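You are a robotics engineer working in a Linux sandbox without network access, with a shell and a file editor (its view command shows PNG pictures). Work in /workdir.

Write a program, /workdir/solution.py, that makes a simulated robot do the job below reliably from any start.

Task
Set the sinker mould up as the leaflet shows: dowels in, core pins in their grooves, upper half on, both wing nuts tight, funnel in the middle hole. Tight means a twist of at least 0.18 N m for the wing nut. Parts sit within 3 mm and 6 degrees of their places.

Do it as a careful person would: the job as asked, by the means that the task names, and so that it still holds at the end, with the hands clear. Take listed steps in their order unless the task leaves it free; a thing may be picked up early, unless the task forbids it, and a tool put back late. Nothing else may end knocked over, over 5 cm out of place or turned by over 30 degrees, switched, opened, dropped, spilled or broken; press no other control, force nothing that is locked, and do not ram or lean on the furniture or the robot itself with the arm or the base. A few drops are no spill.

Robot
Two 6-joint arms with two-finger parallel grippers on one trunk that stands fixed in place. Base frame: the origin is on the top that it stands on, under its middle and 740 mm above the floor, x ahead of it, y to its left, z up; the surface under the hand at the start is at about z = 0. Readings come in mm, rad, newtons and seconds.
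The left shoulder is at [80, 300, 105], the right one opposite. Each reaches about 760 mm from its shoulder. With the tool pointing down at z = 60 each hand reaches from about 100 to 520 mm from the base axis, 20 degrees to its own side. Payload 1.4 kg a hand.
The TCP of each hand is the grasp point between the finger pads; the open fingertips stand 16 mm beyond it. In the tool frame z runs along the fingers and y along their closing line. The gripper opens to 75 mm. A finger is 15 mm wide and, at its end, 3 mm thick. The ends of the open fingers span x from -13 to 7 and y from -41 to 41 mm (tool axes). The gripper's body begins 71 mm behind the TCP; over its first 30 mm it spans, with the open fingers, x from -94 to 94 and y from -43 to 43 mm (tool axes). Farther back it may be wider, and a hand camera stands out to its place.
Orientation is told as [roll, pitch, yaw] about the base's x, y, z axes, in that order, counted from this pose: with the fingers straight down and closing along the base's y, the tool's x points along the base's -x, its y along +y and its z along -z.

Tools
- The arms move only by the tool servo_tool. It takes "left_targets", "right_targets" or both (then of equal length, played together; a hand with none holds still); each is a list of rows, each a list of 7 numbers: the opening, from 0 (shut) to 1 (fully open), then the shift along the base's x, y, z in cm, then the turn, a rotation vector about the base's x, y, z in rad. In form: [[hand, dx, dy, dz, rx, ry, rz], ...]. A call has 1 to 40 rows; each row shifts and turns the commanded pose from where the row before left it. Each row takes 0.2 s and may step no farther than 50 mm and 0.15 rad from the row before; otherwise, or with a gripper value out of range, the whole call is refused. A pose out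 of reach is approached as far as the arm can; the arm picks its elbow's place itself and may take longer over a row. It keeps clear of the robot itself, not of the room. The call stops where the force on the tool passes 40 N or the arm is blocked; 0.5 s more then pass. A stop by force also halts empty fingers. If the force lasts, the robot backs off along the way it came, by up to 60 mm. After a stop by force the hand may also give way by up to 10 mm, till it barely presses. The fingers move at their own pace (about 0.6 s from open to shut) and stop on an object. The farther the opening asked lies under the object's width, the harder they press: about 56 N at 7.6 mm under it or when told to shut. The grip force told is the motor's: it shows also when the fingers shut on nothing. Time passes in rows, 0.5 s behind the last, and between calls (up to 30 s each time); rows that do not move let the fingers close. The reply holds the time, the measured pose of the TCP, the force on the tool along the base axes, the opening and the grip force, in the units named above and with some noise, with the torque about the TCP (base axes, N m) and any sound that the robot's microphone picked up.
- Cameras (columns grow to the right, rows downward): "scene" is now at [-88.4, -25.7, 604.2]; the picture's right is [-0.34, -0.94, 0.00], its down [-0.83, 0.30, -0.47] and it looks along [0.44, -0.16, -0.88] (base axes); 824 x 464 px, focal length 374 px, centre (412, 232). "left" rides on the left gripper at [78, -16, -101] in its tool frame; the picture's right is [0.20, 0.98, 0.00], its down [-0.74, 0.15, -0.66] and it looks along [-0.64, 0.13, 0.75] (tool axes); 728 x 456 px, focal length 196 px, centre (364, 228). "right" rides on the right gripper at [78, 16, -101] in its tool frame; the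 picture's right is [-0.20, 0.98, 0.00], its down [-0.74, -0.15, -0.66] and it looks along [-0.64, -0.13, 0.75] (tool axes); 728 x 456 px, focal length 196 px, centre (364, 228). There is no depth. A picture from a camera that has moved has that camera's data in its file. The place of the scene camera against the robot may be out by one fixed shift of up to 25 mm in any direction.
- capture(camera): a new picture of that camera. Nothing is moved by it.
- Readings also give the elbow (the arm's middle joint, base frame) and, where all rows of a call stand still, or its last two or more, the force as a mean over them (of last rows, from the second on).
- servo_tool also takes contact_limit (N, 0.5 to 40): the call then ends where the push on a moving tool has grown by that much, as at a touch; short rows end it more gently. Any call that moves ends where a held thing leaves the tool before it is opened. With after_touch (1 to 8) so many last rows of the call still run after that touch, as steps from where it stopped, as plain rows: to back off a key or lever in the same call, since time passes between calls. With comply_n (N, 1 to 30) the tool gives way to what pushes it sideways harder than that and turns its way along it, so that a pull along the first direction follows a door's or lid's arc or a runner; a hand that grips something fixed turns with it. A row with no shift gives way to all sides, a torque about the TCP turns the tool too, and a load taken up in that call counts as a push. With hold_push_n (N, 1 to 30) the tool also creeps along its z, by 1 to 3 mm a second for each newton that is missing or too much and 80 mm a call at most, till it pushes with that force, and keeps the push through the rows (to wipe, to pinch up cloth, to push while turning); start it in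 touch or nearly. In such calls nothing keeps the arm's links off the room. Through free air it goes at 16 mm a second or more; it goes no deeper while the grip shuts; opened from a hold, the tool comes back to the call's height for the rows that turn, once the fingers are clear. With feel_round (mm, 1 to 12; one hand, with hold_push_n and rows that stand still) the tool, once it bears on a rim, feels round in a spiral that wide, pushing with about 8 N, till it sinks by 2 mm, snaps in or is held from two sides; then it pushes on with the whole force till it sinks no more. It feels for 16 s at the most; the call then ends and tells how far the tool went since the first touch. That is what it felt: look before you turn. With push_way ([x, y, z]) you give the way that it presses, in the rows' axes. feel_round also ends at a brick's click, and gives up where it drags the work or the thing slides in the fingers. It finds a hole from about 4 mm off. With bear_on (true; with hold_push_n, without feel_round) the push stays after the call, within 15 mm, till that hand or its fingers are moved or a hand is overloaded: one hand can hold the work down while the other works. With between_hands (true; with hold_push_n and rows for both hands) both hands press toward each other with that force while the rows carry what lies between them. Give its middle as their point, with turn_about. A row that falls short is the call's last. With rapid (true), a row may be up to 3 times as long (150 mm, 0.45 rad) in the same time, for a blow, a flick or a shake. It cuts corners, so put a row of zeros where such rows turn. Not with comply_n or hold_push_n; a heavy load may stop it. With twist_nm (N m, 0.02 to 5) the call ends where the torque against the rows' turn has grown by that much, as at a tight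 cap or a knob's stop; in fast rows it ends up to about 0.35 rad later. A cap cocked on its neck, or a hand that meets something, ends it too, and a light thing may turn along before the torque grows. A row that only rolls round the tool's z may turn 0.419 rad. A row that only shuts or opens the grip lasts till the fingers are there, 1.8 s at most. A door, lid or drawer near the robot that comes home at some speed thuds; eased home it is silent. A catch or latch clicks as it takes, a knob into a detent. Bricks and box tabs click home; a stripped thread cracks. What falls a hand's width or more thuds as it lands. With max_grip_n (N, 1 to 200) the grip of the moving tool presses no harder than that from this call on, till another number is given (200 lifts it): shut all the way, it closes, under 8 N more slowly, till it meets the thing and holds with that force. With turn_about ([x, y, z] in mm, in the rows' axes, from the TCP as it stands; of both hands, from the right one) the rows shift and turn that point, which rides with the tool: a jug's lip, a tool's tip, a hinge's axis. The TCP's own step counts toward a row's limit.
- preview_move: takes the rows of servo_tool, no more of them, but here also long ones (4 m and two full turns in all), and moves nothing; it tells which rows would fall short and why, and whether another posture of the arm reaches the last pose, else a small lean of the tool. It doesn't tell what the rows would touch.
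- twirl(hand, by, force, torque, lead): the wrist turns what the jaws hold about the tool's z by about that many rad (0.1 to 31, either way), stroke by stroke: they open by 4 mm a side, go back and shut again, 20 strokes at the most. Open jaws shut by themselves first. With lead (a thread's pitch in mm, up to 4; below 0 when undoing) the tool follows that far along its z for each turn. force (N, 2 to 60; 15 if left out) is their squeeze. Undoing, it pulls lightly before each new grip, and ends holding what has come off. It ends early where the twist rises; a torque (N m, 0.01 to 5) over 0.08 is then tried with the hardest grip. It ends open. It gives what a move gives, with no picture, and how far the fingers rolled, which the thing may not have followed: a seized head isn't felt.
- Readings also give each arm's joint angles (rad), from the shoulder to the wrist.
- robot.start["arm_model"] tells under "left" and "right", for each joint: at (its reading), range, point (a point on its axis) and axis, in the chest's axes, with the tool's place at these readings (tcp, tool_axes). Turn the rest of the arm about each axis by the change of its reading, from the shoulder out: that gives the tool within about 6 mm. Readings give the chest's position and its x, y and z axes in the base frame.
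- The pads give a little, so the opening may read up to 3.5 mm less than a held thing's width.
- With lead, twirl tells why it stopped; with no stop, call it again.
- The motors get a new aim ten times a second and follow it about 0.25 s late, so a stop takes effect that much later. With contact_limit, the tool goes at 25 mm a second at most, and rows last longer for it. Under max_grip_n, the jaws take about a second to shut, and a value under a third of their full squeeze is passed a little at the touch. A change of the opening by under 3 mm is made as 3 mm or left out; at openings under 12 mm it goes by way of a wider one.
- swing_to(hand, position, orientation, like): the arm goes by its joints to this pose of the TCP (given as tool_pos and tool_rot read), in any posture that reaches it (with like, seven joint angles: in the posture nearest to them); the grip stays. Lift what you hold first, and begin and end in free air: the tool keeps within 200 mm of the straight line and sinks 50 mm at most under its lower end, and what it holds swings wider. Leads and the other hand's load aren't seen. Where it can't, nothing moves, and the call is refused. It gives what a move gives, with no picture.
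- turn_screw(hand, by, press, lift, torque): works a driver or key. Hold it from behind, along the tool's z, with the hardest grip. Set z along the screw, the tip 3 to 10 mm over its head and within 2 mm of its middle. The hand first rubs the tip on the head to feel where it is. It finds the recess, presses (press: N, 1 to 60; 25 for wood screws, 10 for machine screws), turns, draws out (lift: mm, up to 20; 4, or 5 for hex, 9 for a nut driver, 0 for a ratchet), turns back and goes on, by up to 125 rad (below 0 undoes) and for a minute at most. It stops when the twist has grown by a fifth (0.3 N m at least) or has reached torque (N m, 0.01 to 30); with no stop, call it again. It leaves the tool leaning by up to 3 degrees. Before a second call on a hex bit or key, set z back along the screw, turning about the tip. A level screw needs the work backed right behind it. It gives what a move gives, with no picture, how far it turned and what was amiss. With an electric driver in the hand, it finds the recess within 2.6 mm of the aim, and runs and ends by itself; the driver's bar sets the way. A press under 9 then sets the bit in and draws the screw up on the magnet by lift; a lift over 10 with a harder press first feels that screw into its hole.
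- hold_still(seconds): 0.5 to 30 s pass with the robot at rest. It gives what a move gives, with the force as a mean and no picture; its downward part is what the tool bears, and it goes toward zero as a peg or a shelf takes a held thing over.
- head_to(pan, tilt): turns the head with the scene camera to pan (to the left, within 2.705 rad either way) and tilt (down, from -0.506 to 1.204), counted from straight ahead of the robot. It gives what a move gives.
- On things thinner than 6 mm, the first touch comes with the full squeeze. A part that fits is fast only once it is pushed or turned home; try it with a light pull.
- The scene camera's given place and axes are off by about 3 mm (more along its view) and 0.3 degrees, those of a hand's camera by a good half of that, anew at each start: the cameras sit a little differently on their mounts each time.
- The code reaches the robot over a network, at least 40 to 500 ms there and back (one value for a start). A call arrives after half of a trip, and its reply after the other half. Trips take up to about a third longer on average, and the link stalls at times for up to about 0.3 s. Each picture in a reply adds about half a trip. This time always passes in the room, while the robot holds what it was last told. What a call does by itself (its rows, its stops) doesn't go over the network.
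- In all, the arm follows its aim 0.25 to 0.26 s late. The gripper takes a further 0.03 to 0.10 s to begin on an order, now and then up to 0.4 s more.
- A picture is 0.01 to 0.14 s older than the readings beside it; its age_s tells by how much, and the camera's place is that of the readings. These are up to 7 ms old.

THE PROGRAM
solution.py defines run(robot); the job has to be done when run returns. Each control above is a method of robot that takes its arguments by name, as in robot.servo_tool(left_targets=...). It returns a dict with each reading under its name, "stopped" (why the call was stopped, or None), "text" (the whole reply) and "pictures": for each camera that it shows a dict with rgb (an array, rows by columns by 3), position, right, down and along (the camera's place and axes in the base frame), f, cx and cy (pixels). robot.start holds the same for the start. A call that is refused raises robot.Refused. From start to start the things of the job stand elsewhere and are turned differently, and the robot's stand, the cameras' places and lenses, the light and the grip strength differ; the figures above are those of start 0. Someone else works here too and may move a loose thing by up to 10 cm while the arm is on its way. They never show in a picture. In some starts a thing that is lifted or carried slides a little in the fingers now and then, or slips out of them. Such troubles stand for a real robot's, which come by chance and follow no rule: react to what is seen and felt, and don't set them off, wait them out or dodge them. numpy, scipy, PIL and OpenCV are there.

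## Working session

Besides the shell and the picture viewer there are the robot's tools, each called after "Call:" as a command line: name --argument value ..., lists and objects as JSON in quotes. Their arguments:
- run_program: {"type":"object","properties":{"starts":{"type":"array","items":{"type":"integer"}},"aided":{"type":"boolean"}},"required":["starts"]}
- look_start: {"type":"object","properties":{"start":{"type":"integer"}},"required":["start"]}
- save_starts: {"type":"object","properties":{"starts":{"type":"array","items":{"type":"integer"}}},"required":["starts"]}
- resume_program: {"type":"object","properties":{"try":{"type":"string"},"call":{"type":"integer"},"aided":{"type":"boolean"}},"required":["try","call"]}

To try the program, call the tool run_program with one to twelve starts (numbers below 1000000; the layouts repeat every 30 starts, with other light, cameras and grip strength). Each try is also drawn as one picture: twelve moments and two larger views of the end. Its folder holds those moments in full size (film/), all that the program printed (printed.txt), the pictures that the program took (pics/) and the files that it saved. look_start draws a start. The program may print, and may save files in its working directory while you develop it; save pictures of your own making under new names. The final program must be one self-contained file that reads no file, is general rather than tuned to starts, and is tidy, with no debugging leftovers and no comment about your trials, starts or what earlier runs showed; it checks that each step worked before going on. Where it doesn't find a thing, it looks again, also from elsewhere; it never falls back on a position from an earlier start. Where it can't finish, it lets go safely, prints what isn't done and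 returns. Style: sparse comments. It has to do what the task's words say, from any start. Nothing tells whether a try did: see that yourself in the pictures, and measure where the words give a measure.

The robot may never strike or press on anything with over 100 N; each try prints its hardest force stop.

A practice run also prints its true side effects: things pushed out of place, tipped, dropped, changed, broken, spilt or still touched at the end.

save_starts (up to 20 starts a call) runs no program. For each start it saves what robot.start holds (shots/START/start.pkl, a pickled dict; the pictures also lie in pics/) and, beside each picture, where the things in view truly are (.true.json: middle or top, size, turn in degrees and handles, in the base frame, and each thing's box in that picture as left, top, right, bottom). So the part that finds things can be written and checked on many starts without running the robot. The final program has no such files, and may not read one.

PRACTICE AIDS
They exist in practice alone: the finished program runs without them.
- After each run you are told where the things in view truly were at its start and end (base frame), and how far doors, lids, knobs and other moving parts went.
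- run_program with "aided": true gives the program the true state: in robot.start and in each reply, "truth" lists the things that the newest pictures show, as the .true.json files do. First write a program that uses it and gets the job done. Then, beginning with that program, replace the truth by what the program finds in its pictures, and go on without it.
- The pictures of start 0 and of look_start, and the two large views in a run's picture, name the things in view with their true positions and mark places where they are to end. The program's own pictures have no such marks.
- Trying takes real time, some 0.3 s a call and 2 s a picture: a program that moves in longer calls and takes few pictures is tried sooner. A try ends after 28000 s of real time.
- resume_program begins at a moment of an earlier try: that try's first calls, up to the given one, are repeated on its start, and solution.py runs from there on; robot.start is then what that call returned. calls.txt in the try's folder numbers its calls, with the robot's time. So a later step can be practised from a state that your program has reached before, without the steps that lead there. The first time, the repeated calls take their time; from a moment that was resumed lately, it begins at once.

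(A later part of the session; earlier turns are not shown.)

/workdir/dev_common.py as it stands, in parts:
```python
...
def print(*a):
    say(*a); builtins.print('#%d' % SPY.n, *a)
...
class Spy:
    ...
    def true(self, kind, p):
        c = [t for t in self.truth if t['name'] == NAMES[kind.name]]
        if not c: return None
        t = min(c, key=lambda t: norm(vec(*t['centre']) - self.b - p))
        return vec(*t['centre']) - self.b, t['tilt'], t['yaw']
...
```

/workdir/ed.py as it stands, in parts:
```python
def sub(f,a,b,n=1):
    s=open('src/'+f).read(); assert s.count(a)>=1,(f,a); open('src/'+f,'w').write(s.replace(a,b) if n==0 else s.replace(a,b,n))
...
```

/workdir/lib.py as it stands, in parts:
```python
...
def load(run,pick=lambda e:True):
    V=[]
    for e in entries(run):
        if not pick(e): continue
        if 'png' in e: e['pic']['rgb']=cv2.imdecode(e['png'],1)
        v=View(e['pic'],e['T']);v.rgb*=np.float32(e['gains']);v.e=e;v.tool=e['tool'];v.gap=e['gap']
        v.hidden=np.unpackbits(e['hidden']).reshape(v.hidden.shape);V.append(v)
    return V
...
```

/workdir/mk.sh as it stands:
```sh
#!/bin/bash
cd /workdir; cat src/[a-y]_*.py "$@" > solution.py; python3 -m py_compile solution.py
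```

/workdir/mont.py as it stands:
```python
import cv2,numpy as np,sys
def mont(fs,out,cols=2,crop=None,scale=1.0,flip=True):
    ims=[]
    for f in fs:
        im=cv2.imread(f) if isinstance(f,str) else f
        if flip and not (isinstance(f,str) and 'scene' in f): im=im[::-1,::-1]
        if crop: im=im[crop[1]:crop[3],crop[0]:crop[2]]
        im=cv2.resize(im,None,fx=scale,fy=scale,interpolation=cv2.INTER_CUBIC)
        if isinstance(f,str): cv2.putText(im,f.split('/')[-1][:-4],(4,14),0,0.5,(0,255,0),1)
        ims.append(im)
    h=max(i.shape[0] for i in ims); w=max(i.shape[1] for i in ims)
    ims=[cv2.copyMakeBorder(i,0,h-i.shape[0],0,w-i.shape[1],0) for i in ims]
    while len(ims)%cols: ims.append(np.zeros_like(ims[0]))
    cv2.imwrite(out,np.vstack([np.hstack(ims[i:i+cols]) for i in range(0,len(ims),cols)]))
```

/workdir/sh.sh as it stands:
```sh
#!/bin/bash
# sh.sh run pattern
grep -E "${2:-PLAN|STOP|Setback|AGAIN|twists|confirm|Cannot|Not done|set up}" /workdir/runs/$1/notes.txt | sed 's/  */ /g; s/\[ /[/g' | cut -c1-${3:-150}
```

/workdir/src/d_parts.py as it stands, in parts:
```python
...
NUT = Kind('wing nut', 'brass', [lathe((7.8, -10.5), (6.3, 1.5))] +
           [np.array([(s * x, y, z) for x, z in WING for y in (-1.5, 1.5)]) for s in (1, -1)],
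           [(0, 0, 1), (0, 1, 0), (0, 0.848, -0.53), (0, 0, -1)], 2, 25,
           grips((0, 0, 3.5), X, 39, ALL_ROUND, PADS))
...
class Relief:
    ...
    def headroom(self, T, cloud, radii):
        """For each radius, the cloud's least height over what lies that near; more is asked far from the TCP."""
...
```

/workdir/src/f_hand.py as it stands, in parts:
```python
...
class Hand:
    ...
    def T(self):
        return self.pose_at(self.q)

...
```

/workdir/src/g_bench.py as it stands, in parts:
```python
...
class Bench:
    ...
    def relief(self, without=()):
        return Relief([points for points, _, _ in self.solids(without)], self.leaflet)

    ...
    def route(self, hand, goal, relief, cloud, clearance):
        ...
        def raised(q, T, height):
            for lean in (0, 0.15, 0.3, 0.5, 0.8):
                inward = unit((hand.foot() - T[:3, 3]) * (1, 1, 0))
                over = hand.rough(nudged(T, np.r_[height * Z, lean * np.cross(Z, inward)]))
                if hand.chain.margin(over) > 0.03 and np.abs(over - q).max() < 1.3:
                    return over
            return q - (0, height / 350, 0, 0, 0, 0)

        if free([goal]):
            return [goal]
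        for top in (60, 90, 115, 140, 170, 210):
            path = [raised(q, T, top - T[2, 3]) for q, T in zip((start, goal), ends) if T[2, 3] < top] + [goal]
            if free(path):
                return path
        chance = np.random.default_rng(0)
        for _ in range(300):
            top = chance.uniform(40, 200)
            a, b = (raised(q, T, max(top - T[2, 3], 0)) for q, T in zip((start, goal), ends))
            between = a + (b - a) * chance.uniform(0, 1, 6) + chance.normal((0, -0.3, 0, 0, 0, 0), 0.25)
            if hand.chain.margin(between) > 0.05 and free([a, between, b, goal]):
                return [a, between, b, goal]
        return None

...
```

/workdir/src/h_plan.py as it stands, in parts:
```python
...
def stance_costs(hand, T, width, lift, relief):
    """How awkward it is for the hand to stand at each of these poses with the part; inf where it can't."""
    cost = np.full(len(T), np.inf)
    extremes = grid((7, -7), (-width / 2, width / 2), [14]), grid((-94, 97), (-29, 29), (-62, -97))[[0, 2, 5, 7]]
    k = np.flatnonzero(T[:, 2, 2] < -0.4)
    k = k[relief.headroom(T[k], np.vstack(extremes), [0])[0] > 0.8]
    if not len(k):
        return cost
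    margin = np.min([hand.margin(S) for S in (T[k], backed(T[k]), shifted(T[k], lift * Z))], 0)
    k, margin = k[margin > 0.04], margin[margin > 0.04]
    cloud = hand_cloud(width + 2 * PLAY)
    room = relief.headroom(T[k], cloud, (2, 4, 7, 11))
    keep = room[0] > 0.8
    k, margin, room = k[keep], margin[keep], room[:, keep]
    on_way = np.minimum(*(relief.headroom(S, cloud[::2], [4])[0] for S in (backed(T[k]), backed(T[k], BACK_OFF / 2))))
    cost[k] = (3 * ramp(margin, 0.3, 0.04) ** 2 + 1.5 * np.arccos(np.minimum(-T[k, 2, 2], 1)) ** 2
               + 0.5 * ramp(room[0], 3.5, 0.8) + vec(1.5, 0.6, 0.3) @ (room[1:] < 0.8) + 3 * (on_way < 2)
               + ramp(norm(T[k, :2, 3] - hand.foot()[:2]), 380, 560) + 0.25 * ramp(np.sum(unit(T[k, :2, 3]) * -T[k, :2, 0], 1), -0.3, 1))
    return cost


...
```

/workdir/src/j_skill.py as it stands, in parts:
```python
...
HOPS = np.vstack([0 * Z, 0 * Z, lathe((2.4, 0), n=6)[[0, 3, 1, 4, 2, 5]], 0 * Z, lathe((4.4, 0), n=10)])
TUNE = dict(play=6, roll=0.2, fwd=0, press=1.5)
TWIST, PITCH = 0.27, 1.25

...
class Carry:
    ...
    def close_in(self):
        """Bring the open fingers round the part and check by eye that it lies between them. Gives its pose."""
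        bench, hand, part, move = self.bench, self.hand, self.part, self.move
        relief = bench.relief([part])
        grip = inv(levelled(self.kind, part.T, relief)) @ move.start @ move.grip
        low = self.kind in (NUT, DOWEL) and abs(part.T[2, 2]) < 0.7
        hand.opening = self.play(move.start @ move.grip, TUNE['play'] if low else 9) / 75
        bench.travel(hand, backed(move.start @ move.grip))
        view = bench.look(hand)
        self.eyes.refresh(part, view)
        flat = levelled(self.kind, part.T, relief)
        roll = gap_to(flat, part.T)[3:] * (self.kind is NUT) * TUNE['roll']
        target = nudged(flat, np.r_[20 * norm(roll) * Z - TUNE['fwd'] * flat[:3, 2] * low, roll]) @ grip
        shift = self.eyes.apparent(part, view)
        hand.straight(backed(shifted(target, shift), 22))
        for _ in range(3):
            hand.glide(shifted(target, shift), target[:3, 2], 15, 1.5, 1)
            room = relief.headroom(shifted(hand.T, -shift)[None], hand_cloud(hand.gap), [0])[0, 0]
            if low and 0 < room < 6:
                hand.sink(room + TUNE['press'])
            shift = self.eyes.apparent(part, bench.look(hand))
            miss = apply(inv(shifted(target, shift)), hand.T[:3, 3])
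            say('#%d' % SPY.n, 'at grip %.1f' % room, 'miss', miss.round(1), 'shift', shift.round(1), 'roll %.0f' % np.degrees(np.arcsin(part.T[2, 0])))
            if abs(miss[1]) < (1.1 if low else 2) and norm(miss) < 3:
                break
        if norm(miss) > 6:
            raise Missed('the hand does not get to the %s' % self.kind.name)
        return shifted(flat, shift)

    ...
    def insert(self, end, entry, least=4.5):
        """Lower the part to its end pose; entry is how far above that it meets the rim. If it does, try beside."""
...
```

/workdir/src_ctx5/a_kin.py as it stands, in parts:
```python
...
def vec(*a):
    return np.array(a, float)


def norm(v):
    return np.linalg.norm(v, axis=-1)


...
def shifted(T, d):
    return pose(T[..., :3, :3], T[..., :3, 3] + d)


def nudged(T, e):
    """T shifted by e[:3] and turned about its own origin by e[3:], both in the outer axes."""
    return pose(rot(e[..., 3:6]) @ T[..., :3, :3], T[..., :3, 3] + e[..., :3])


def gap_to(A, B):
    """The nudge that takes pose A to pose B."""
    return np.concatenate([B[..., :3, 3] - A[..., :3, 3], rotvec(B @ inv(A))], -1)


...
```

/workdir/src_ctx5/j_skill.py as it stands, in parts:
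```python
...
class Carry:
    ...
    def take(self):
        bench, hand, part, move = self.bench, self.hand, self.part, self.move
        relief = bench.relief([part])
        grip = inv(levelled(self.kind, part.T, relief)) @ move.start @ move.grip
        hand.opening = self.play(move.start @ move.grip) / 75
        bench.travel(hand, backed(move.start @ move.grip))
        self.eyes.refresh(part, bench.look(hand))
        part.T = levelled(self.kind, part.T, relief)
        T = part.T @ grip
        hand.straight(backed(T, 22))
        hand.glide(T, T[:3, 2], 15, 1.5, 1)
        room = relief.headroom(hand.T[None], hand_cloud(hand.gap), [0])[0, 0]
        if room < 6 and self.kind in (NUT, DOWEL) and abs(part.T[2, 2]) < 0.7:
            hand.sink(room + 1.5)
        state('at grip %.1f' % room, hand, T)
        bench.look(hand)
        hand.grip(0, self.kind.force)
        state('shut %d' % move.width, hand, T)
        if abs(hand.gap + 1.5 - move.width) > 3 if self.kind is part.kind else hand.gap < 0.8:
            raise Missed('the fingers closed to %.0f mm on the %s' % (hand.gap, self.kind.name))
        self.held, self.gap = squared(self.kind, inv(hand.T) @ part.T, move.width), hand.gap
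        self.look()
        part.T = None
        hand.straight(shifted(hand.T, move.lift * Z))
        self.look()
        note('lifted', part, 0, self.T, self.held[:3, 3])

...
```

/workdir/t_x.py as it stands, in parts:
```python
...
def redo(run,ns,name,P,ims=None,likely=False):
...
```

```bash
cd /workdir && grep -n -B12 -A12 "no free way" runs/025_start15/notes.txt | cut -c1-170 | head -70; grep -c Setback runs/025*/notes.txt; grep -h Setback runs/025*/notes.txt | sort | uniq -c
```

```text
166-PLAN wing nut 28.1 right 14.0 163,-203,20 y-15 p30 r0 -> -197,35,24 y98 p30 r0 False
167-#498 refresh wing nut 0.63 [ 178.8 -207.1    5.5] t121 | err [-0.2  0.9 -2.5] t90
168-#503 at grip 1.3 r [ 3.   0.5  0.9 -0.  -0.6 -0.1] F [0.4 0.1 0.3] M [ 0.02 -0.02  0.03] gap 24.9
169-#505 shut 14 r [ 4.1  2.3  3.7  0.2 -0.6  0. ] F [0.4 0.4 0.9] M [0.   0.01 0.03] gap 0.0
170-Setback: the fingers closed to 0 mm on the wing nut.
171-#509 examine wing nut 0.73 [ 183.3 -206.5    7.2] t120 | err [-1.7 -0.5  0.2] t122
172-#511 examine wing nut 0.81 [ 185.5 -206.5    5.9] t121 | err [ 0.5 -0.5 -1.1] t122
173-PLAN wing nut 33.7 right 20.0 175,-216,21 y30 p29 r0 -> 36,98,39 y-9 p29 r0 False
174-#513 refresh wing nut 0.82 [ 185.5 -206.3    6.1] t120 | err [ 0.5 -0.3 -0.9] t122
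175-#518 at grip 6.0 r [ 0.4  0.4  0.1 -0.  -0.1  0.3] F [-0.9  0.7  0. ] M [-0.02  0.01  0.  ] gap 39.7
176-#520 shut 20 r [-0.1  0.1 -2.   0.4  0.5 -0.1] F [-1.8 -0.5  0.4] M [ 0.04 -0.08  0.03] gap 13.9
177-#523 lifted wing nut 0.00 [ 184.9 -208.5   17.2] t119 | err [-0.1 -3.5 -0.8] t119 [-5.04  1.01 18.29]
178:Setback: no free way for the right hand.
179-#526 brought wing nut 0.00 [  -9.4 -338.    29.3] t121 | err [-1.4 -4.   1.3] t120
180-#535 laid r [ 1.4 -0.3  1.3 -0.  -0.3  0. ] F [-0.1 -1.   3.5] M [ 0.06  0.05 -0.01] gap 13.8
181-#536 laid wing nut 0.00 [  -8.  -340.7    7.9] t121 | err [-1.  -3.7 -0.1] t121
182-#540 examine wing nut 0.85 [  -6.5 -335.8    5.3] t121 | err [ 1.5  1.2 -1.7] t122
183-#542 examine wing nut 0.81 [  -7.2 -337.     7.3] t124 | err [0.8 0.  0.3] t122
184-PLAN wing nut 20.2 right 39 -8,-336,16 y-35 p3 r1 -> 79,-241,30 y89 p0 r0 False
185-#544 refresh wing nut 0.77 [  -7.3 -336.8    6.9] t124 | err [ 0.7  0.2 -0.1] t122
186-#550 at grip 2.3 r [-0.1  0.1  1.  -0.1 -0.1  0.1] F [ 0.5 -0.4  6.4] M [-0.08  0.14  0.01] gap 56.8
187-#552 shut 39 r [-0.2 -0.8  0.7 -0.3  0.   0.3] F [-0.6 -0.1  4.1] M [ 0.01  0.02 -0.01] gap 38.3
188-#555 lifted wing nut 0.00 [  -8.7 -337.4   17.4] t123 | err [ 0.3 -0.4 -0.6] t122 [-0.68 -0.   10.45]
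189-#557 brought wing nut 0.00 [  81.  -239.6   41.5] t121 | err [ 0.   0.4 -0.5] t119
190-#562 laid r [ 0.1 -0.1  0.1 -0.3 -0.2 -0.1] F [0.  0.4 1.4] M [ 0.01  0.02 -0.02] gap 38.3
runs/025_start0/notes.txt:0
runs/025_start15/notes.txt:4
runs/025_start22/notes.txt:3
runs/025_start28/notes.txt:2
runs/025_start3/notes.txt:0
runs/025_start7/notes.txt:3
runs/025_start9/notes.txt:2
      1 Setback: no free way for the right hand.
      1 Setback: the dowel is not where it was.
      4 Setback: the fingers closed to 0 mm on the wing nut.
      1 Setback: the fingers closed to 19 mm on the wing nut.
      1 Setback: the fingers closed to 24 mm on the wing nut.
      2 Setback: the wing nut is not where it was.
      3 Setback: the wing nut slipped out of the fingers.
      1 Setback: the wing nut was not where it had been.
```

```bash
cd /workdir && cp -r src src_ctx6 && cat ed.py && cat > /tmp/e1.py <<'EOF'
import sys; sys.path.insert(0, '/workdir')
from ed import *
sub('j_skill', "TUNE = dict(play=6, roll=0.2, fwd=0, press=1.5)\n", "")
sub('j_skill', "TUNE['play'] if low else 9", "5 if low else 9")
sub('j_skill', """        roll = gap_to(flat, part.T)[3:] * (self.kind is NUT) * TUNE['roll']
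        target = nudged(flat, np.r_[20 * norm(roll) * Z - TUNE['fwd'] * flat[:3, 2] * low, roll]) @ grip
""", """        target = flat @ grip
        if low and self.kind is NUT:
            roll = gap_to(flat, part.T)[3:] / 4
            target = nudged(flat, np.r_[20 * norm(roll) * Z - 1.7 * flat[:3, 2], roll]) @ grip
""")
sub('j_skill', "room + TUNE['press']", "room + 1.5")
sub('h_plan', "    room = relief.headroom(T[k], cloud, (2, 4, 7, 11))\n", "    room = relief.headroom(T[k], cloud, (2, 4, 7, 11, 16))\n")
sub('h_plan', "vec(1.5, 0.6, 0.3) @ (room[1:] < 0.8) + 3 * (on_way < 2)", "vec(1.5, 0.6, 0.3) @ (room[1:4] < 0.8) + 3 * (on_way < 2) + 5 * (room[4] < -60)")
sub('g_bench', """        for _ in range(300):
            top = chance.uniform(40, 200)
            a, b = (raised(q, T, max(top - T[2, 3], 0)) for q, T in zip((start, goal), ends))
""", """        for k in range(400):
            top, aside = chance.uniform(40, 200), chance.normal(0, 25 * (k % 2), (2, 3)) * (1, 1, 0)
            a, b = (raised(q, T, max(top - T[2, 3], 0)) for q, T in zip((start, goal), shifted(ends, aside)))
""")
EOF
python3 /tmp/e1.py && ./mk.sh dev_common.py && cat t_ch.py | head -60
```

```text
def sub(f,a,b,n=1):
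    s=open('src/'+f).read(); assert s.count(a)>=1,(f,a); open('src/'+f,'w').write(s.replace(a,b) if n==0 else s.replace(a,b,n))
def between(f,a,b,new):
    s=open('src/'+f).read(); i=s.index(a); j=s.index(b,i) if b else len(s); open('src/'+f,'w').write(s[:i]+new+s[j:])Traceback (most recent call last):
  File "/tmp/e1.py", line 3, in <module>
    sub('j_skill', "TUNE = dict(play=6, roll=0.2, fwd=0, press=1.5)\n", "")
    ~~~^^^^^^^^^^^^^^^^^^^^^^^^^^^^^^^^^^^^^^^^^^^^^^^^^^^^^^^^^^^^^^^^^^^^
  File "/workdir/ed.py", line 2, in sub
    s=open('src/'+f).read(); assert s.count(a)>=1,(f,a); open('src/'+f,'w').write(s.replace(a,b) if n==0 else s.replace(a,b,n))
      ~~~~^^^^^^^^^^
FileNotFoundError: [Errno 2] No such file or directory: 'src/j_skill'
```

```bash
cd /workdir && sed -i -E "s/sub\('([a-z]_[a-z]+)',/sub('\1.py',/" /tmp/e1.py && python3 /tmp/e1.py && ./mk.sh dev_common.py && cat t_ch.py | head -40; for i in $(seq 0 29); do python3 - <<EOF
import json
t=json.load(open('shots/$i/pics/000_scene.true.json')) if __import__('os').path.exists('shots/$i/pics/000_scene.true.json') else None
if t is not None:
    t=t if isinstance(t,list) else t.get('things',t)
    b=[x for x in t if x['name']=='casting board'][0]['centre']
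    print($i, [round(b[0]),round(b[1])], [(x['name'][-5:], round(x['centre'][0]-b[0]), round(x['centre'][1]-b[1]), x.get('tilt')) for x in t if x['name'] in ('wing nut','steel dowel','pouring funnel')])
EOF
done
```

```text
exec(open('t_x.py').read().split("if __name__")[0])
def show(T): return '%d,%d,%d y%d p%d r%d' % (*T[:3, 3], np.degrees(np.arctan2(-T[0, 1], T[1, 1])), np.degrees(np.arcsin(-T[2, 0])), np.degrees(np.arcsin(T[2, 1])))
def tilt(T): return np.degrees(np.arccos(np.clip(T[2,2],-1,1)))
def chain(B,part,seat,n=5):
    o=[]
    for _ in range(n):
        t0=time.time(); m=plan(B.hands,B.relief([part]),part.T,goal_station(part.kind,seat),())
        if m is None: o.append('NONE'); break
        o.append('%.1f %s%d %s > %s t%d (%ds)'%(m.cost,m.hand.side[0],m.width,show(m.start@m.grip),show(m.end@m.grip),tilt(m.end),time.time()-t0))
        if m.station.final: break
        part.T=m.station.rest if m.station.kind is part.kind else shifted(m.end,-3*Z)
    return '\n   '.join(o)
def bench(run,n):
    V=load(run,lambda e:e['n']==n); B,E=setup(run,V); B.leaflet=load(run,lambda e:e['tag']=='scene' and e['leaflet'] is not None)[0].e['leaflet']; return B
if __name__=='__main__':
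    for k in (NUT,FUNNEL):
        r=k.rests[1]; ax=unit(np.cross(r[2,:3],Z)); print(k.name,tilt(r),tilt(r@pose(about(ax,.5))))
    B=bench('024_start0',44); p=min(B.every(DOWEL),key=lambda p:p.place[2]); print(p.place,chain(B,p,SEATS[DOWEL][1]))
    B=bench('024_start3',891); p=B.every(FUNNEL)[0]; print(p.place,chain(B,p,SEATS[FUNNEL][0]))
0 [340, 0] [('dowel', 15, -141, 0), ('dowel', -120, -281, 90), ('unnel', -34, -172, 0), ('g nut', 17, -291, 90), ('g nut', -41, -241, 90)]
1 [290, 0] [('dowel', 108, -280, 0), ('dowel', 5, -134, 0), ('unnel', -19, -214, 0), ('g nut', 129, -249, 90), ('g nut', -164, -195, 90)]
2 [340, 0] [('dowel', 128, -141, 0), ('dowel', 97, -138, 0), ('unnel', -39, -241, 0), ('g nut', -171, -120, 122), ('g nut', 140, -196, 90)]
3 [340, 50] [('dowel', 33, -295, 0), ('dowel', 121, -187, 0), ('unnel', 144, -36, 0), ('g nut', -168, -154, 81), ('g nut', -157, -268, 70)]
4 [340, 0] [('dowel', 160, -238, 0), ('dowel', -27, -242, 0), ('unnel', -59, -290, 0), ('g nut', 139, -115, 90), ('g nut', 76, -234, 90)]
5 [340, 0] [('dowel', -171, -234, 0), ('dowel', 127, -180, 0), ('unnel', 48, -246, 0), ('g nut', -99, -258, 90), ('g nut', -177, -133, 90)]
6 [340, 0] [('dowel', -175, -206, 0), ('dowel', 33, -284, 0), ('unnel', -44, -251, 0), ('g nut', 135, -176, 90), ('g nut', 146, -112, 90)]
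7 [290, 0] [('dowel', 138, -215, 0), ('dowel', 50, -278, 0), ('unnel', -11, -316, 0), ('g nut', -49, -238, 90), ('g nut', 10, -174, 90)]
8 [340, 0] [('dowel', 30, -241, 0), ('dowel', 12, -278, 0), ('unnel', 110, -214, 3), ('g nut', -7, -218, 90), ('g nut', -24, -293, 90)]
9 [340, 0] [('dowel', 128, -90, 0), ('dowel', 54, -315, 0), ('unnel', 134, 38, 0), ('g nut', 77, -262, 90), ('g nut', 158, -169, 72)]
10 [340, 0] [('dowel', 21, -314, 0), ('dowel', -184, -193, 0), ('unnel', -134, -283, 0), ('g nut', -139, -158, 90), ('g nut', -25, -250, 90)]
11 [340, 0] [('dowel', 162, -104, 0), ('dowel', -1, -324, 0), ('unnel', 93, -141, 0), ('g nut', -43, -306, 90), ('g nut', 126, -244, 90)]
12 [290, 0] [('dowel', 27, -272, 0), ('dowel', 76, -281, 90), ('unnel', 147, 40, 0), ('g nut', 147, -240, 90), ('g nut', 148, -85, 90)]
13 [340, 0] [('dowel', -142, -214, 0), ('dowel', -105, -295, 0), ('unnel', 57, -139, 0), ('g nut', 103, -272, 72), ('g nut', 19, -281, 80)]
14 [340, 0] [('dowel', 89, -292, 0), ('dowel', 24, -213, 0), ('unnel', 15, -302, 0), ('g nut', 125, 43, 90), ('g nut', -89, -260, 90)]
15 [340, 0] [('dowel', 71, -251, 0), ('dowel', -190, -164, 0), ('unnel', -29, -293, 0), ('g nut', 146, -4, 90), ('g nut', 164, -208, 180)]
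16 [340, 0] [('dowel', 127, -212, 0), ('dowel', -170, -204, 0), ('unnel', -72, -295, 0), ('g nut', 124, -129, 90), ('g nut', -164, -123, 90)]
17 [340, 50] [('dowel', 129, -72, 0), ('dowel', -169, -185, 0), ('unnel', -74, -299, 65), ('g nut', 121, -134, 90), ('g nut', -153, -279, 90)]
18 [290, -50] [('dowel', -163, -179, 0), ('dowel', 98, -262, 0), ('unnel', 143, -163, 0), ('g nut', -46, -313, 90), ('g nut', -169, -122, 90)]
19 [340, 0] [('dowel', -176, -214, 0), ('dowel', -32, -148, 0), ('unnel', 19, -176, 0), ('g nut', 64, -281, 80), ('g nut', 135, -233, 90)]
20 [340, 100] [('dowel', -10, -316, 0), ('dowel', 45, -303, 0), ('unnel', 110, -147, 0), ('g nut', -165, -207, 90), ('g nut', -74, -283, 90)]
21 [340, -100] [('dowel', -161, 141, 0), ('dowel', -131, -235, 0), ('unnel', 146, -126, 0), ('g nut', 172, 21, 90), ('g nut', -42, -311, 90)]
22 [340, 0] [('dowel', -131, -139, 0), ('dowel', 112, -256, 0), ('unnel', 148, -128, 0), ('g nut', -99, -280, 0), ('g nut', -10, -161, 90)]
23 [340, 0] [('dowel', -130, -177, 0), ('dowel', 68, -279, 0), ('unnel', -172, -198, 0), ('g nut', 27, -219, 90), ('g nut', -72, -290, 90)]
24 [340, 0] [('dowel', -157, -224, 0), ('dowel', -84, -308, 0), ('unnel', 3, -217, 0), ('g nut', 136, -161, 90), ('g nut', 69, -293, 90)]
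25 [340, 50] [('dowel', -18, -328, 0), ('dowel', 89, -247, 0), ('unnel', -170, -247, 0), ('g nut', 136, -49, 90), ('g nut', 1, -273, 71)]
26 [340, 100] [('dowel', 73, -248, 0), ('dowel', 124, -244, 0), ('unnel', -139, -181, 0), ('g nut', -147, -245, 90), ('g nut', 18, -304, 90)]
27 [340, 0] [('dowel', -146, -218, 0), ('dowel', -184, -117, 0), ('unnel', 129, -208, 0), ('g nut', 43, -280, 90), ('g nut', 142, -75, 90)]
28 [340, 0] [('dowel', 23, -172, 0), ('dowel', -149, -134, 0), ('unnel', 117, -286, 67), ('g nut', 25, -294, 90), ('g nut', 148, 34, 90)]
29 [340, 0] [('dowel', 142, 31, 0), ('dowel', 122, -159, 0), ('unnel', 9, -187, 0), ('g nut', -7, -294, 90), ('g nut', 110, -255, 90)]
```

Call:
run_program --starts '[21,18,20,17,2,4,13]' --aided true

```text
start 21: the program ran to its end; ended at 298 s after 123 calls; force stops 0; side effects: none; picture: runs/027_start21/film.png
truly, at the start (base frame, mm): core pin middle [267.0, 110.0, 28.0], turned -90.0 degrees; core pin middle [267.0, 60.0, 28.0], turned -90.0 degrees; core pin middle [382.0, 110.0, 28.0], turned -90.0 degrees; core pin middle [382.0, 60.0, 28.0], turned -90.0 degrees; steel dowel middle [179.0, 41.0, 14.0], turned -125.0 degrees; steel dowel middle [209.0, -335.0, 28.0], turned 99.0 degrees; upper mould half middle [405.0, -100.0, 30.0], turned -90.0 degrees; pouring funnel middle [486.0, -226.0, 33.0], turned -108.0 degrees; wing nut middle [512.0, -79.0, 8.0], turned -128.0 degrees; wing nut middle [298.0, -411.0, 8.0], turned -17.0 degrees; casting board middle [340.0, -100.0, 14.0], turned -90.0 degrees; sinker mould middle [266.0, -100.0, 49.0], turned -90.0 degrees; mould leaflet middle [628.0, -163.0, 133.0], turned -91.0 degrees
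truly, at the end (base frame, mm): core pin middle [267.0, 110.0, 28.0], turned -90.0 degrees; core pin middle [267.0, 60.0, 28.0], turned -90.0 degrees; core pin middle [382.0, 110.0, 28.0], turned -90.0 degrees; core pin middle [382.0, 60.0, 28.0], turned -90.0 degrees; steel dowel middle [179.0, 41.0, 14.0], turned -125.0 degrees; steel dowel middle [296.0, -168.0, 54.0], turned 118.0 degrees; upper mould half middle [405.0, -100.0, 30.0], turned -90.0 degrees; pouring funnel middle [486.0, -226.0, 33.0], turned -108.0 degrees; wing nut middle [512.0, -79.0, 8.0], turned -128.0 degrees; wing nut middle [298.0, -411.0, 8.0], turned -17.0 degrees
#119 Setback: no grip reaches the dowel.
#119 Setback: no grip reaches the dowel.
#119 Setback: no grip reaches the dowel.
#119 Setback: no grip reaches the dowel.
#119 Setback: no grip reaches the dowel.
#119 Setback: no grip reaches the dowel.
#119 Setback: no grip reaches the dowel.
#119 Setback: no grip reaches the dowel.
#119 Setback: no grip reaches the dowel.
#119 Cannot go on: no grip reaches the dowel.
#123 Not done: dowel, core pin, core pin, core pin, core pin, upper half, wing nut, wing nut, funnel.

start 18: the program ran to its end; ended at 1604 s after 787 calls; force stops 0; side effects: none; picture: runs/027_start18/film.png
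truly, at the start (base frame, mm): core pin middle [217.0, 160.0, 28.0], turned -90.0 degrees; core pin middle [217.0, 110.0, 28.0], turned -90.0 degrees; core pin middle [332.0, 160.0, 28.0], turned -90.0 degrees; core pin middle [332.0, 110.0, 28.0], turned -90.0 degrees; steel dowel middle [127.0, -229.0, 14.0], turned 23.0 degrees; steel dowel middle [388.0, -312.0, 28.0], turned 65.0 degrees; upper mould half middle [355.0, -50.0, 30.0], turned -90.0 degrees; pouring funnel middle [433.0, -213.0, 33.0], turned -136.0 degrees; wing nut middle [244.0, -363.0, 8.0], turned 154.0 degrees; wing nut middle [121.0, -172.0, 8.0], turned -174.0 degrees; casting board middle [290.0, -50.0, 14.0], turned -90.0 degrees; mould leaflet middle [577.0, -53.0, 133.0], turned -90.0 degrees; sinker mould middle [216.0, -50.0, 49.0], turned -90.0 degrees
truly, at the end (base frame, mm): core pin middle [208.0, -34.0, 52.0], turned -90.0 degrees; core pin middle [208.0, -100.0, 52.0], turned -91.0 degrees; core pin middle [209.0, -1.0, 52.0], turned -90.0 degrees; core pin middle [209.0, -67.0, 52.0], turned -89.0 degrees; steel dowel middle [214.0, 18.0, 54.0], turned -166.0 degrees; upper mould half middle [230.0, -51.0, 61.0], turned -90.0 degrees; pouring funnel middle [229.0, -51.0, 78.0], turned 70.0 degrees; wing nut middle [230.0, 35.0, 81.0], turned -75.0 degrees; wing nut middle [230.0, -135.0, 81.0], turned -153.0 degrees
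#787 The mould is set up.

start 20: the program ran to its end; ended at 1537 s after 902 calls; force stops 0; side effects: none; picture: runs/027_start20/film.png
truly, at the start (base frame, mm): core pin middle [267.0, 310.0, 28.0], turned -90.0 degrees; core pin middle [267.0, 260.0, 28.0], turned -90.0 degrees; core pin middle [382.0, 310.0, 28.0], turned -90.0 degrees; core pin middle [382.0, 260.0, 28.0], turned -90.0 degrees; steel dowel middle [330.0, -216.0, 14.0], turned -179.0 degrees; steel dowel middle [385.0, -203.0, 14.0], turned -140.0 degrees; upper mould half middle [405.0, 100.0, 30.0], turned -90.0 degrees; pouring funnel middle [450.0, -47.0, 33.0], turned 135.0 degrees; wing nut middle [175.0, -107.0, 8.0], turned -139.0 degrees; wing nut middle [266.0, -183.0, 8.0], turned -165.0 degrees; casting board middle [340.0, 100.0, 14.0], turned -90.0 degrees; sinker mould middle [266.0, 100.0, 49.0], turned -90.0 degrees; mould leaflet middle [626.0, 4.0, 133.0], turned -92.0 degrees
truly, at the end (base frame, mm): core pin middle [258.0, 117.0, 52.0], turned -90.0 degrees; core pin middle [257.0, 51.0, 52.0], turned -90.0 degrees; core pin middle [258.0, 150.0, 52.0], turned -90.0 degrees; core pin middle [257.0, 84.0, 52.0], turned -90.0 degrees; steel dowel middle [295.0, 32.0, 54.0], turned -150.0 degrees; steel dowel middle [264.0, 168.0, 54.0], turned 54.0 degrees; upper mould half middle [279.0, 101.0, 61.0], turned -90.0 degrees; pouring funnel middle [279.0, 101.0, 78.0], turned 125.0 degrees; wing nut middle [280.0, 15.0, 81.0], turned -143.0 degrees; wing nut middle [280.0, 185.0, 81.0], turned 129.0 degrees; sinker mould middle [266.0, 100.0, 49.0], turned -90.0 degrees
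#440 Setback: the wing nut was not where it had been.
#902 The mould is set up.

start 17: the program ran to its end; ended at 1372 s after 962 calls; force stops 0; side effects: none; picture: runs/027_start17/film.png
truly, at the start (base frame, mm): core pin middle [267.0, 260.0, 28.0], turned -90.0 degrees; core pin middle [267.0, 210.0, 28.0], turned -90.0 degrees; core pin middle [382.0, 260.0, 28.0], turned -90.0 degrees; core pin middle [382.0, 210.0, 28.0], turned -90.0 degrees; steel dowel middle [469.0, -22.0, 28.0], turned -25.0 degrees; steel dowel middle [171.0, -135.0, 14.0], turned 131.0 degrees; upper mould half middle [405.0, 50.0, 30.0], turned -90.0 degrees; pouring funnel middle [266.0, -249.0, 14.0], turned 5.0 degrees; wing nut middle [461.0, -84.0, 22.0], turned 104.0 degrees; wing nut middle [187.0, -229.0, 8.0], turned 33.0 degrees; casting board middle [340.0, 50.0, 14.0], turned -90.0 degrees; sinker mould middle [266.0, 50.0, 49.0], turned -90.0 degrees; mould leaflet middle [614.0, 22.0, 133.0], turned -88.0 degrees
truly, at the end (base frame, mm): core pin middle [257.0, 67.0, 52.0], turned -90.0 degrees; core pin middle [257.0, 1.0, 52.0], turned -91.0 degrees; core pin middle [258.0, 100.0, 52.0], turned -90.0 degrees; core pin middle [258.0, 34.0, 52.0], turned -90.0 degrees; steel dowel middle [264.0, 118.0, 54.0], turned -22.0 degrees; upper mould half middle [279.0, 51.0, 61.0], turned -90.0 degrees; pouring funnel middle [279.0, 50.0, 78.0], turned -136.0 degrees; wing nut middle [280.0, -35.0, 81.0], turned -143.0 degrees; wing nut middle [280.0, 135.0, 81.0], turned 125.0 degrees
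#609 Setback: the wing nut slipped out of the fingers.
#633 Setback: the hand does not get to the wing nut.
#681 Setback: the wing nut slipped out of the fingers.
#962 The mould is set up.

start 2: the program ran to its end; ended at 1548 s after 843 calls; force stops 0; side effects: none; picture: runs/027_start2/film.png
truly, at the start (base frame, mm): core pin middle [267.0, 210.0, 28.0], turned -90.0 degrees; core pin middle [267.0, 160.0, 28.0], turned -90.0 degrees; core pin middle [382.0, 210.0, 28.0], turned -90.0 degrees; core pin middle [382.0, 160.0, 28.0], turned -90.0 degrees; steel dowel middle [468.0, -141.0, 28.0], turned 94.0 degrees; steel dowel middle [437.0, -138.0, 28.0], turned 53.0 degrees; upper mould half middle [405.0, 0.0, 30.0], turned -90.0 degrees; pouring funnel middle [301.0, -241.0, 33.0], turned -50.0 degrees; wing nut middle [169.0, -120.0, 7.0], turned -139.0 degrees; wing nut middle [480.0, -196.0, 22.0], turned -8.0 degrees; casting board middle [340.0, 0.0, 14.0], turned -90.0 degrees; sinker mould middle [266.0, 0.0, 49.0], turned -90.0 degrees; mould leaflet middle [628.0, 27.0, 133.0], turned -89.0 degrees
truly, at the end (base frame, mm): core pin middle [257.0, 17.0, 52.0], turned -90.0 degrees; core pin middle [257.0, -49.0, 52.0], turned -90.0 degrees; core pin middle [258.0, 50.0, 52.0], turned -90.0 degrees; core pin middle [257.0, -16.0, 52.0], turned -90.0 degrees; steel dowel middle [264.0, 69.0, 54.0], turned 90.0 degrees; upper mould half middle [279.0, 1.0, 61.0], turned -90.0 degrees; pouring funnel middle [279.0, 1.0, 78.0], turned -9.0 degrees; wing nut middle [280.0, -85.0, 81.0], turned -152.0 degrees; wing nut middle [280.0, 85.0, 81.0], turned -61.0 degrees
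#728 Setback: the fingers closed to 3 mm on the wing nut.
#843 The mould is set up.

start 4: the program ran to its end; ended at 1281 s after 724 calls; force stops 0; side effects: none; picture: runs/027_start4/film.png
truly, at the start (base frame, mm): core pin middle [267.0, 210.0, 28.0], turned -90.0 degrees; core pin middle [267.0, 160.0, 28.0], turned -90.0 degrees; core pin middle [382.0, 210.0, 28.0], turned -90.0 degrees; core pin middle [382.0, 160.0, 28.0], turned -90.0 degrees; steel dowel middle [500.0, -238.0, 14.0], turned -174.0 degrees; steel dowel middle [313.0, -242.0, 28.0], turned -21.0 degrees; upper mould half middle [405.0, 0.0, 30.0], turned -90.0 degrees; pouring funnel middle [281.0, -290.0, 19.0], turned 173.0 degrees; wing nut middle [479.0, -115.0, 22.0], turned -89.0 degrees; wing nut middle [416.0, -234.0, 22.0], turned -8.0 degrees; casting board middle [340.0, 0.0, 14.0], turned -90.0 degrees; sinker mould middle [266.0, 0.0, 49.0], turned -90.0 degrees; mould leaflet middle [618.0, 25.0, 133.0], turned -92.0 degrees
truly, at the end (base frame, mm): core pin middle [258.0, 17.0, 52.0], turned -90.0 degrees; core pin middle [257.0, -49.0, 52.0], turned -91.0 degrees; core pin middle [259.0, 50.0, 52.0], turned -90.0 degrees; core pin middle [257.0, -16.0, 52.0], turned -90.0 degrees; steel dowel middle [264.0, 68.0, 54.0], turned -136.0 degrees; upper mould half middle [279.0, 1.0, 61.0], turned -90.0 degrees; pouring funnel middle [280.0, 1.0, 78.0], turned -140.0 degrees; wing nut middle [280.0, 85.0, 81.0], turned -68.0 degrees; wing nut middle [280.0, -85.0, 81.0], turned -153.0 degrees
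#724 The mould is set up.

start 13: the program ran to its end; ended at 1762 s after 814 calls; force stops 0; side effects: none; picture: runs/027_start13/film.png
truly, at the start (base frame, mm): core pin middle [267.0, 210.0, 28.0], turned -90.0 degrees; core pin middle [267.0, 160.0, 28.0], turned -90.0 degrees; core pin middle [382.0, 210.0, 28.0], turned -90.0 degrees; core pin middle [382.0, 160.0, 28.0], turned -90.0 degrees; steel dowel middle [198.0, -214.0, 28.0], turned 144.0 degrees; steel dowel middle [235.0, -295.0, 14.0], turned -140.0 degrees; upper mould half middle [405.0, 0.0, 30.0], turned -90.0 degrees; pouring funnel middle [397.0, -139.0, 33.0], turned 4.0 degrees; wing nut middle [443.0, -272.0, 11.0], turned 153.0 degrees; wing nut middle [359.0, -281.0, 9.0], turned -129.0 degrees; mould leaflet middle [627.0, -93.0, 133.0], turned -91.0 degrees; casting board middle [340.0, 0.0, 14.0], turned -90.0 degrees; sinker mould middle [266.0, 0.0, 49.0], turned -90.0 degrees
truly, at the end (base frame, mm): core pin middle [258.0, 16.0, 52.0], turned -90.0 degrees; core pin middle [259.0, -50.0, 52.0], turned -90.0 degrees; core pin middle [258.0, 49.0, 52.0], turned -90.0 degrees; core pin middle [259.0, -17.0, 52.0], turned -90.0 degrees; steel dowel middle [264.0, 68.0, 54.0], turned -135.0 degrees; upper mould half middle [281.0, -1.0, 61.0], turned -90.0 degrees; pouring funnel middle [281.0, 0.0, 78.0], turned 22.0 degrees; wing nut middle [280.0, 85.0, 81.0], turned -63.0 degrees; wing nut middle [280.0, -85.0, 81.0], turned -155.0 degrees
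#578 Setback: the hand does not get to the wing nut.
#814 The mould is set up.
```

```bash
cd /workdir && ./sh.sh 027_start21 "examine|PLAN|JUMP|Setback" 150 | head -40
```

```text
#33 examine funnel 0.76 [146.1 -126. 33. ] t0 | err [0.1 0. 0. ] t0
#35 examine funnel 0.77 [146.1 -126. 33. ] t0 | err [0.1 -0. 0. ] t0
#37 examine wing nut 0.84 [-42. -311.2 7.8] t90 | err [-0. -0.2 -0.2] t90
#39 examine wing nut 0.85 [-41.9 -311.1 7.8] t90 | err [0.1 -0.1 -0.2] t90
#41 examine wing nut 0.87 [171.1 20.8 7.8] t89 | err [-0.9 -0.2 -0.2] t90
#43 examine wing nut 0.84 [173.3 20.7 7.7] t91 | err [1.3 -0.3 -0.3] t90
#45 examine dowel 0.76 [-130.6 -234.9 28. ] t0 | err [0.4 0.1 -0. ] t0
#47 examine dowel 0.80 [-130.6 -234.9 28. ] t0 | err [0.4 0.1 -0. ] t0
#50 JUMP left [0. 0. 0. -0. 0. -0.] (22, 22) 2.0
#50 examine dowel 0.35 [-260. 303.1 5.6] t90 | err [-99. 162.1 -8.4] t0
#52 JUMP left [0.1 0. 0.8 -0.2 -0.3 0.1] (66, 68) 2.0
#52 examine dowel 0.29 [-260. 303.1 5.6] t90 | err [-99. 162.1 -8.4] t0
#62 examine dowel none
#64 examine dowel 0.00 [-150. 110.7 20. ] t90 | err [11. -30.3 6. ] t0
#66 examine dowel 0.62 [-161. 140.4 14. ] t0 | err [0. -0.6 -0. ] t0
#68 examine dowel 0.63 [-160.7 142.2 14. ] t0 | err [0.3 1.2 -0. ] t0
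#70 examine dowel 0.52 [-160.7 141.9 14. ] t0 | err [0.3 0.9 -0. ] t0
#73 examine dowel none
#75 examine dowel none
#86 examine dowel 0.66 [-299.7 304.8 18. ] t90 | err [-138.7 163.8 4. ] t0
#88 examine dowel 0.68 [-295.8 304.9 18. ] t90 | err [-134.8 163.9 4. ] t0
#90 examine dowel 0.62 [-295.2 305.8 1.4] t90 | err [-134.2 164.8 -12.6] t0
PLAN dowel 4.7 right 12 -130,-234,41 y25 p0 r0 -> -44,-68,70 y45 p0 r0 True
#117 examine dowel 0.89 [-44.4 -67.4 54.4] t0 | err [-0.4 0.6 0.4] t0
#119 examine dowel 0.91 [-44.4 -67.3 54.4] t1 | err [-0.4 0.7 0.4] t0
Setback: no grip reaches the dowel.
Setback: no grip reaches the dowel.
Setback: no grip reaches the dowel.
Setback: no grip reaches the dowel.
Setback: no grip reaches the dowel.
Setback: no grip reaches the dowel.
Setback: no grip reaches the dowel.
Setback: no grip reaches the dowel.
Setback: no grip reaches the dowel.
```

View /workdir/shots/21/pics/000_scene.png

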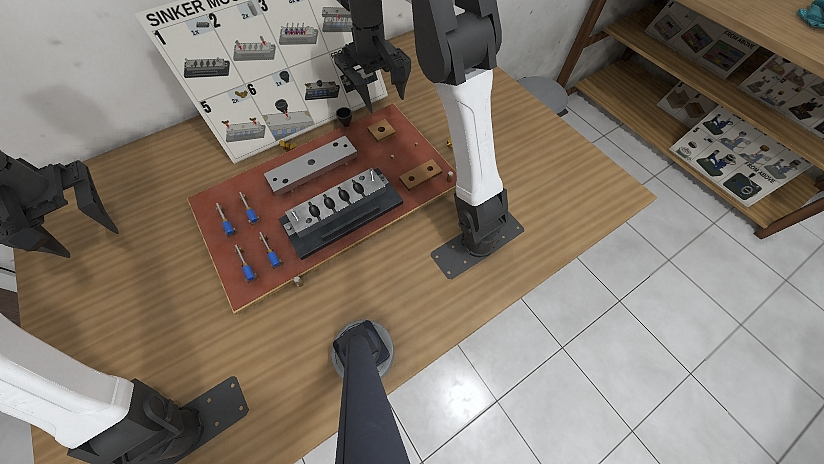

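```bash
cd /workdir && cat lib.py t_x.py | head -70
```

```text
import glob,pickle
for f in sorted(glob.glob('/workdir/src/[a-y]_*.py')): exec(compile(open(f).read(),f,'exec'))
np.set_printoptions(precision=2,suppress=True,linewidth=170)
DEG=vec(1,1,1,57.3,57.3,57.3)
from mont import mont
def views(run,tag=None):
    out=[]
    for e in pickle.load(open(f'/workdir/runs/{run}/log.pkl','rb')):
        if tag is not None and not e['tag'].startswith(tag): continue
        v=View(e["pic"],e["T"]);v.rgb*=np.float32(e.get("gains",1));v.e=e;v.tool=e['tool'];v.gap=e['gap']
        if e['tool'] is not None: v.hide_hand(e['tool'],e['gap'])
        out.append(v)
    return out
def ortho(v,T,half,res=.1,grid=5,gamma=.8):
    a,b=np.meshgrid(np.arange(-half[0],half[0],res),np.arange(half[1],-half[1],-res))
    im=sample(v.e['pic']['rgb'].astype('f4'),v.project(apply(T,np.stack([a,b,a*0],-1))))
    im=(255*np.clip(im[:,:,::-1]/255,0,1)**gamma).astype(np.uint8).copy()
    for t in np.arange(-200,200,grid):
        for u in np.arange(-200,200,grid): cv2.circle(im,(int((t+half[0])/res),int((half[1]-u)/res)),1 if t and u else 2,(0,255,0),-1)
    return im
def zoom(v,P,r=40,k=5,marks=(),gamma=.8):
    c=np.round(v.project(vec(*P))).astype(int)
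    M=np.array([[k,0,(r-c[0])*k+(k-1)/2],[0,k,(r-c[1])*k+(k-1)/2]],float)
    im=cv2.warpAffine((255*(v.e['pic']['rgb'][:,:,::-1]/255.)**gamma).astype(np.uint8),M,(2*r*k,2*r*k),flags=cv2.INTER_CUBIC)
    for i,m in enumerate(marks):
        for u in v.project(m): cv2.circle(im,tuple(np.clip(np.round((M@[*u,1])*16),-1e6,1e6).astype(int)),14,[(0,255,0),(255,0,255),(255,255,0)][i%3],-1,cv2.LINE_AA,4)
    return im[::-1,::-1].copy() if v.tool is not None else im
def entries(run):
    with open(f'/workdir/runs/{run}/log.pkl','rb') as f:
        while True:
            try: e=pickle.load(f)
            except EOFError: return
            yield from (e if isinstance(e,list) else [e])
def load(run,pick=lambda e:True):
    V=[]
    for e in entries(run):
        if not pick(e): continue
        if 'png' in e: e['pic']['rgb']=cv2.imdecode(e['png'],1)
        v=View(e['pic'],e['T']);v.rgb*=np.float32(e['gains']);v.e=e;v.tool=e['tool'];v.gap=e['gap']
        v.hidden=np.unpackbits(e['hidden']).reshape(v.hidden.shape);V.append(v)
    return V
def crop(v,P,mm=32,size=150,image=None,marks=()):
    c=v.project(vec(*P)); d=apply(inv(v.T),vec(*P))[2]; k=size/(2*mm*v.f/d)
    M=np.array([[k,0,size/2-c[0]*k],[0,k,size/2-c[1]*k]])
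    im=cv2.warpAffine(np.clip(v.rgb[:,:,::-1]*1.2 if image is None else image,0,255).astype('u1'),M,(size,size),flags=cv2.INTER_CUBIC)
    if im.ndim==2: im=cv2.cvtColor(im,cv2.COLOR_GRAY2BGR)
    for i,m in enumerate(marks):
        for u in v.project(m): cv2.circle(im,tuple(np.clip(np.round((M@[*u,1])*16),-1e6,1e6).astype(int)),8,[(0,255,0),(255,0,255),(255,255,0)][i%3],-1,cv2.LINE_AA,4)
    return im[::-1,::-1].copy() if v.tool is not None else im
exec(open('lib.py').read())
import sys,time
class Fake:
    def __init__(s,n): s.start=pickle.load(open(f'shots/{n%30}/start.pkl','rb'))
    def capture(s,camera): return s.start
    def head_to(s,**k): print('head')
KINDS={k.name:k for k in (DOWEL,PIN,UPPER,NUT,FUNNEL)}
NAMES = {'funnel': 'pouring funnel', 'wing nut': 'wing nut', 'dowel': 'steel dowel', 'core pin': 'core pin', 'upper half': 'upper mould half'}
def note(*a): pass
def setup(run,V):
    B=Bench(Fake(int(run.split('start')[1]))); B.leaflet=None
    B.parts=[Part(KINDS[k],T) for k,T in V[-1].e['parts']]
    return B,Eyes(B)
def redo(run,ns,name,P,ims=None,likely=False):
    V=load(run,lambda e:e['n'] in ns); B,E=setup(run,V); kind=KINDS[name]
    part=min([p for p in B.every(kind) if p.T is not None],key=lambda p:norm(p.place-P))
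    t0=time.time(); vs=E.clear_views(part,V); sc,T=locate(vs,kind,part.mark,B.relief([part]),[part.T]*likely)
    t=min([t for t in V[-1].e['truth'] if t['name']==NAMES[name]],key=lambda t:norm(t['centre']-P))
    print(ns,name,'%.2f'%sc,T[:3,3]-t['centre'],np.degrees(np.arccos(T[2,2])).round(),t['tilt'],'t%.1f'%(time.time()-t0))
    if ims is not None:
        for v in vs: ims.append(crop(v,apply(T,kind.mark),30,200,marks=[outline(v,coloured(kind,T)).point])); ims.append(crop(v,apply(T,kind.mark),30,200,likeness(v,kind)*180+(v.hidden>0)*70))
```

```bash
cd /workdir && cat mont.py | head -20; cat > t_a1.py <<'EOF'
exec(open('t_x.py').read())
ims=[]
redo('027_start21',(66,68,70),'dowel',vec(-161,141,14),ims)
redo('027_start21',(86,88,90),'dowel',vec(-295,305,10),ims)
cv2.imwrite('o.png',np.vstack([np.hstack(ims[:6]),np.hstack(ims[6:])]))
EOF
python3 t_a1.py
```

```text
import cv2,numpy as np,sys
def mont(fs,out,cols=2,crop=None,scale=1.0,flip=True):
    ims=[]
    for f in fs:
        im=cv2.imread(f) if isinstance(f,str) else f
        if flip and not (isinstance(f,str) and 'scene' in f): im=im[::-1,::-1]
        if crop: im=im[crop[1]:crop[3],crop[0]:crop[2]]
        im=cv2.resize(im,None,fx=scale,fy=scale,interpolation=cv2.INTER_CUBIC)
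        if isinstance(f,str): cv2.putText(im,f.split('/')[-1][:-4],(4,14),0,0.5,(0,255,0),1)
        ims.append(im)
    h=max(i.shape[0] for i in ims); w=max(i.shape[1] for i in ims)
    ims=[cv2.copyMakeBorder(i,0,h-i.shape[0],0,w-i.shape[1],0) for i in ims]
    while len(ims)%cols: ims.append(np.zeros_like(ims[0]))
    cv2.imwrite(out,np.vstack([np.hstack(ims[i:i+cols]) for i in range(0,len(ims),cols)]))
(507, 509) core pin 0.76 [-0.53  0.42 -0.12] 90.0 90 t0.2
(666, 668) core pin 0.76 [ 0.2  -0.31  0.67] 88.0 90 t0.2
(661, 663) core pin 0.78 [0.35 0.26 0.24] 90.0 90 t0.2
(1228, 1230) wing nut 0.80 [-0.03  0.06 -0.05] 0.0 0 t0.6
(1374, 1376) wing nut 0.76 [0.24 0.28 0.07] 0.0 0 t0.6
(1378, 1380) wing nut 0.75 [ 0.47  0.4  -0.39] 0.0 0 t1.1
(503, 505) dowel 0.80 [-0.01  0.36  0.09] 1.0 180 t0.5
(1164, 1166) upper half 0.93 [-0.25 -0.45  0.6 ] 0.0 0 t0.9
(66, 68, 70) dowel 0.52 [ 0.27  0.89 -0.03] 0.0 0 t0.3
(86, 88, 90) dowel 0.57 [-130.52  163.92    4.  ] 90.0 0 t0.2
```

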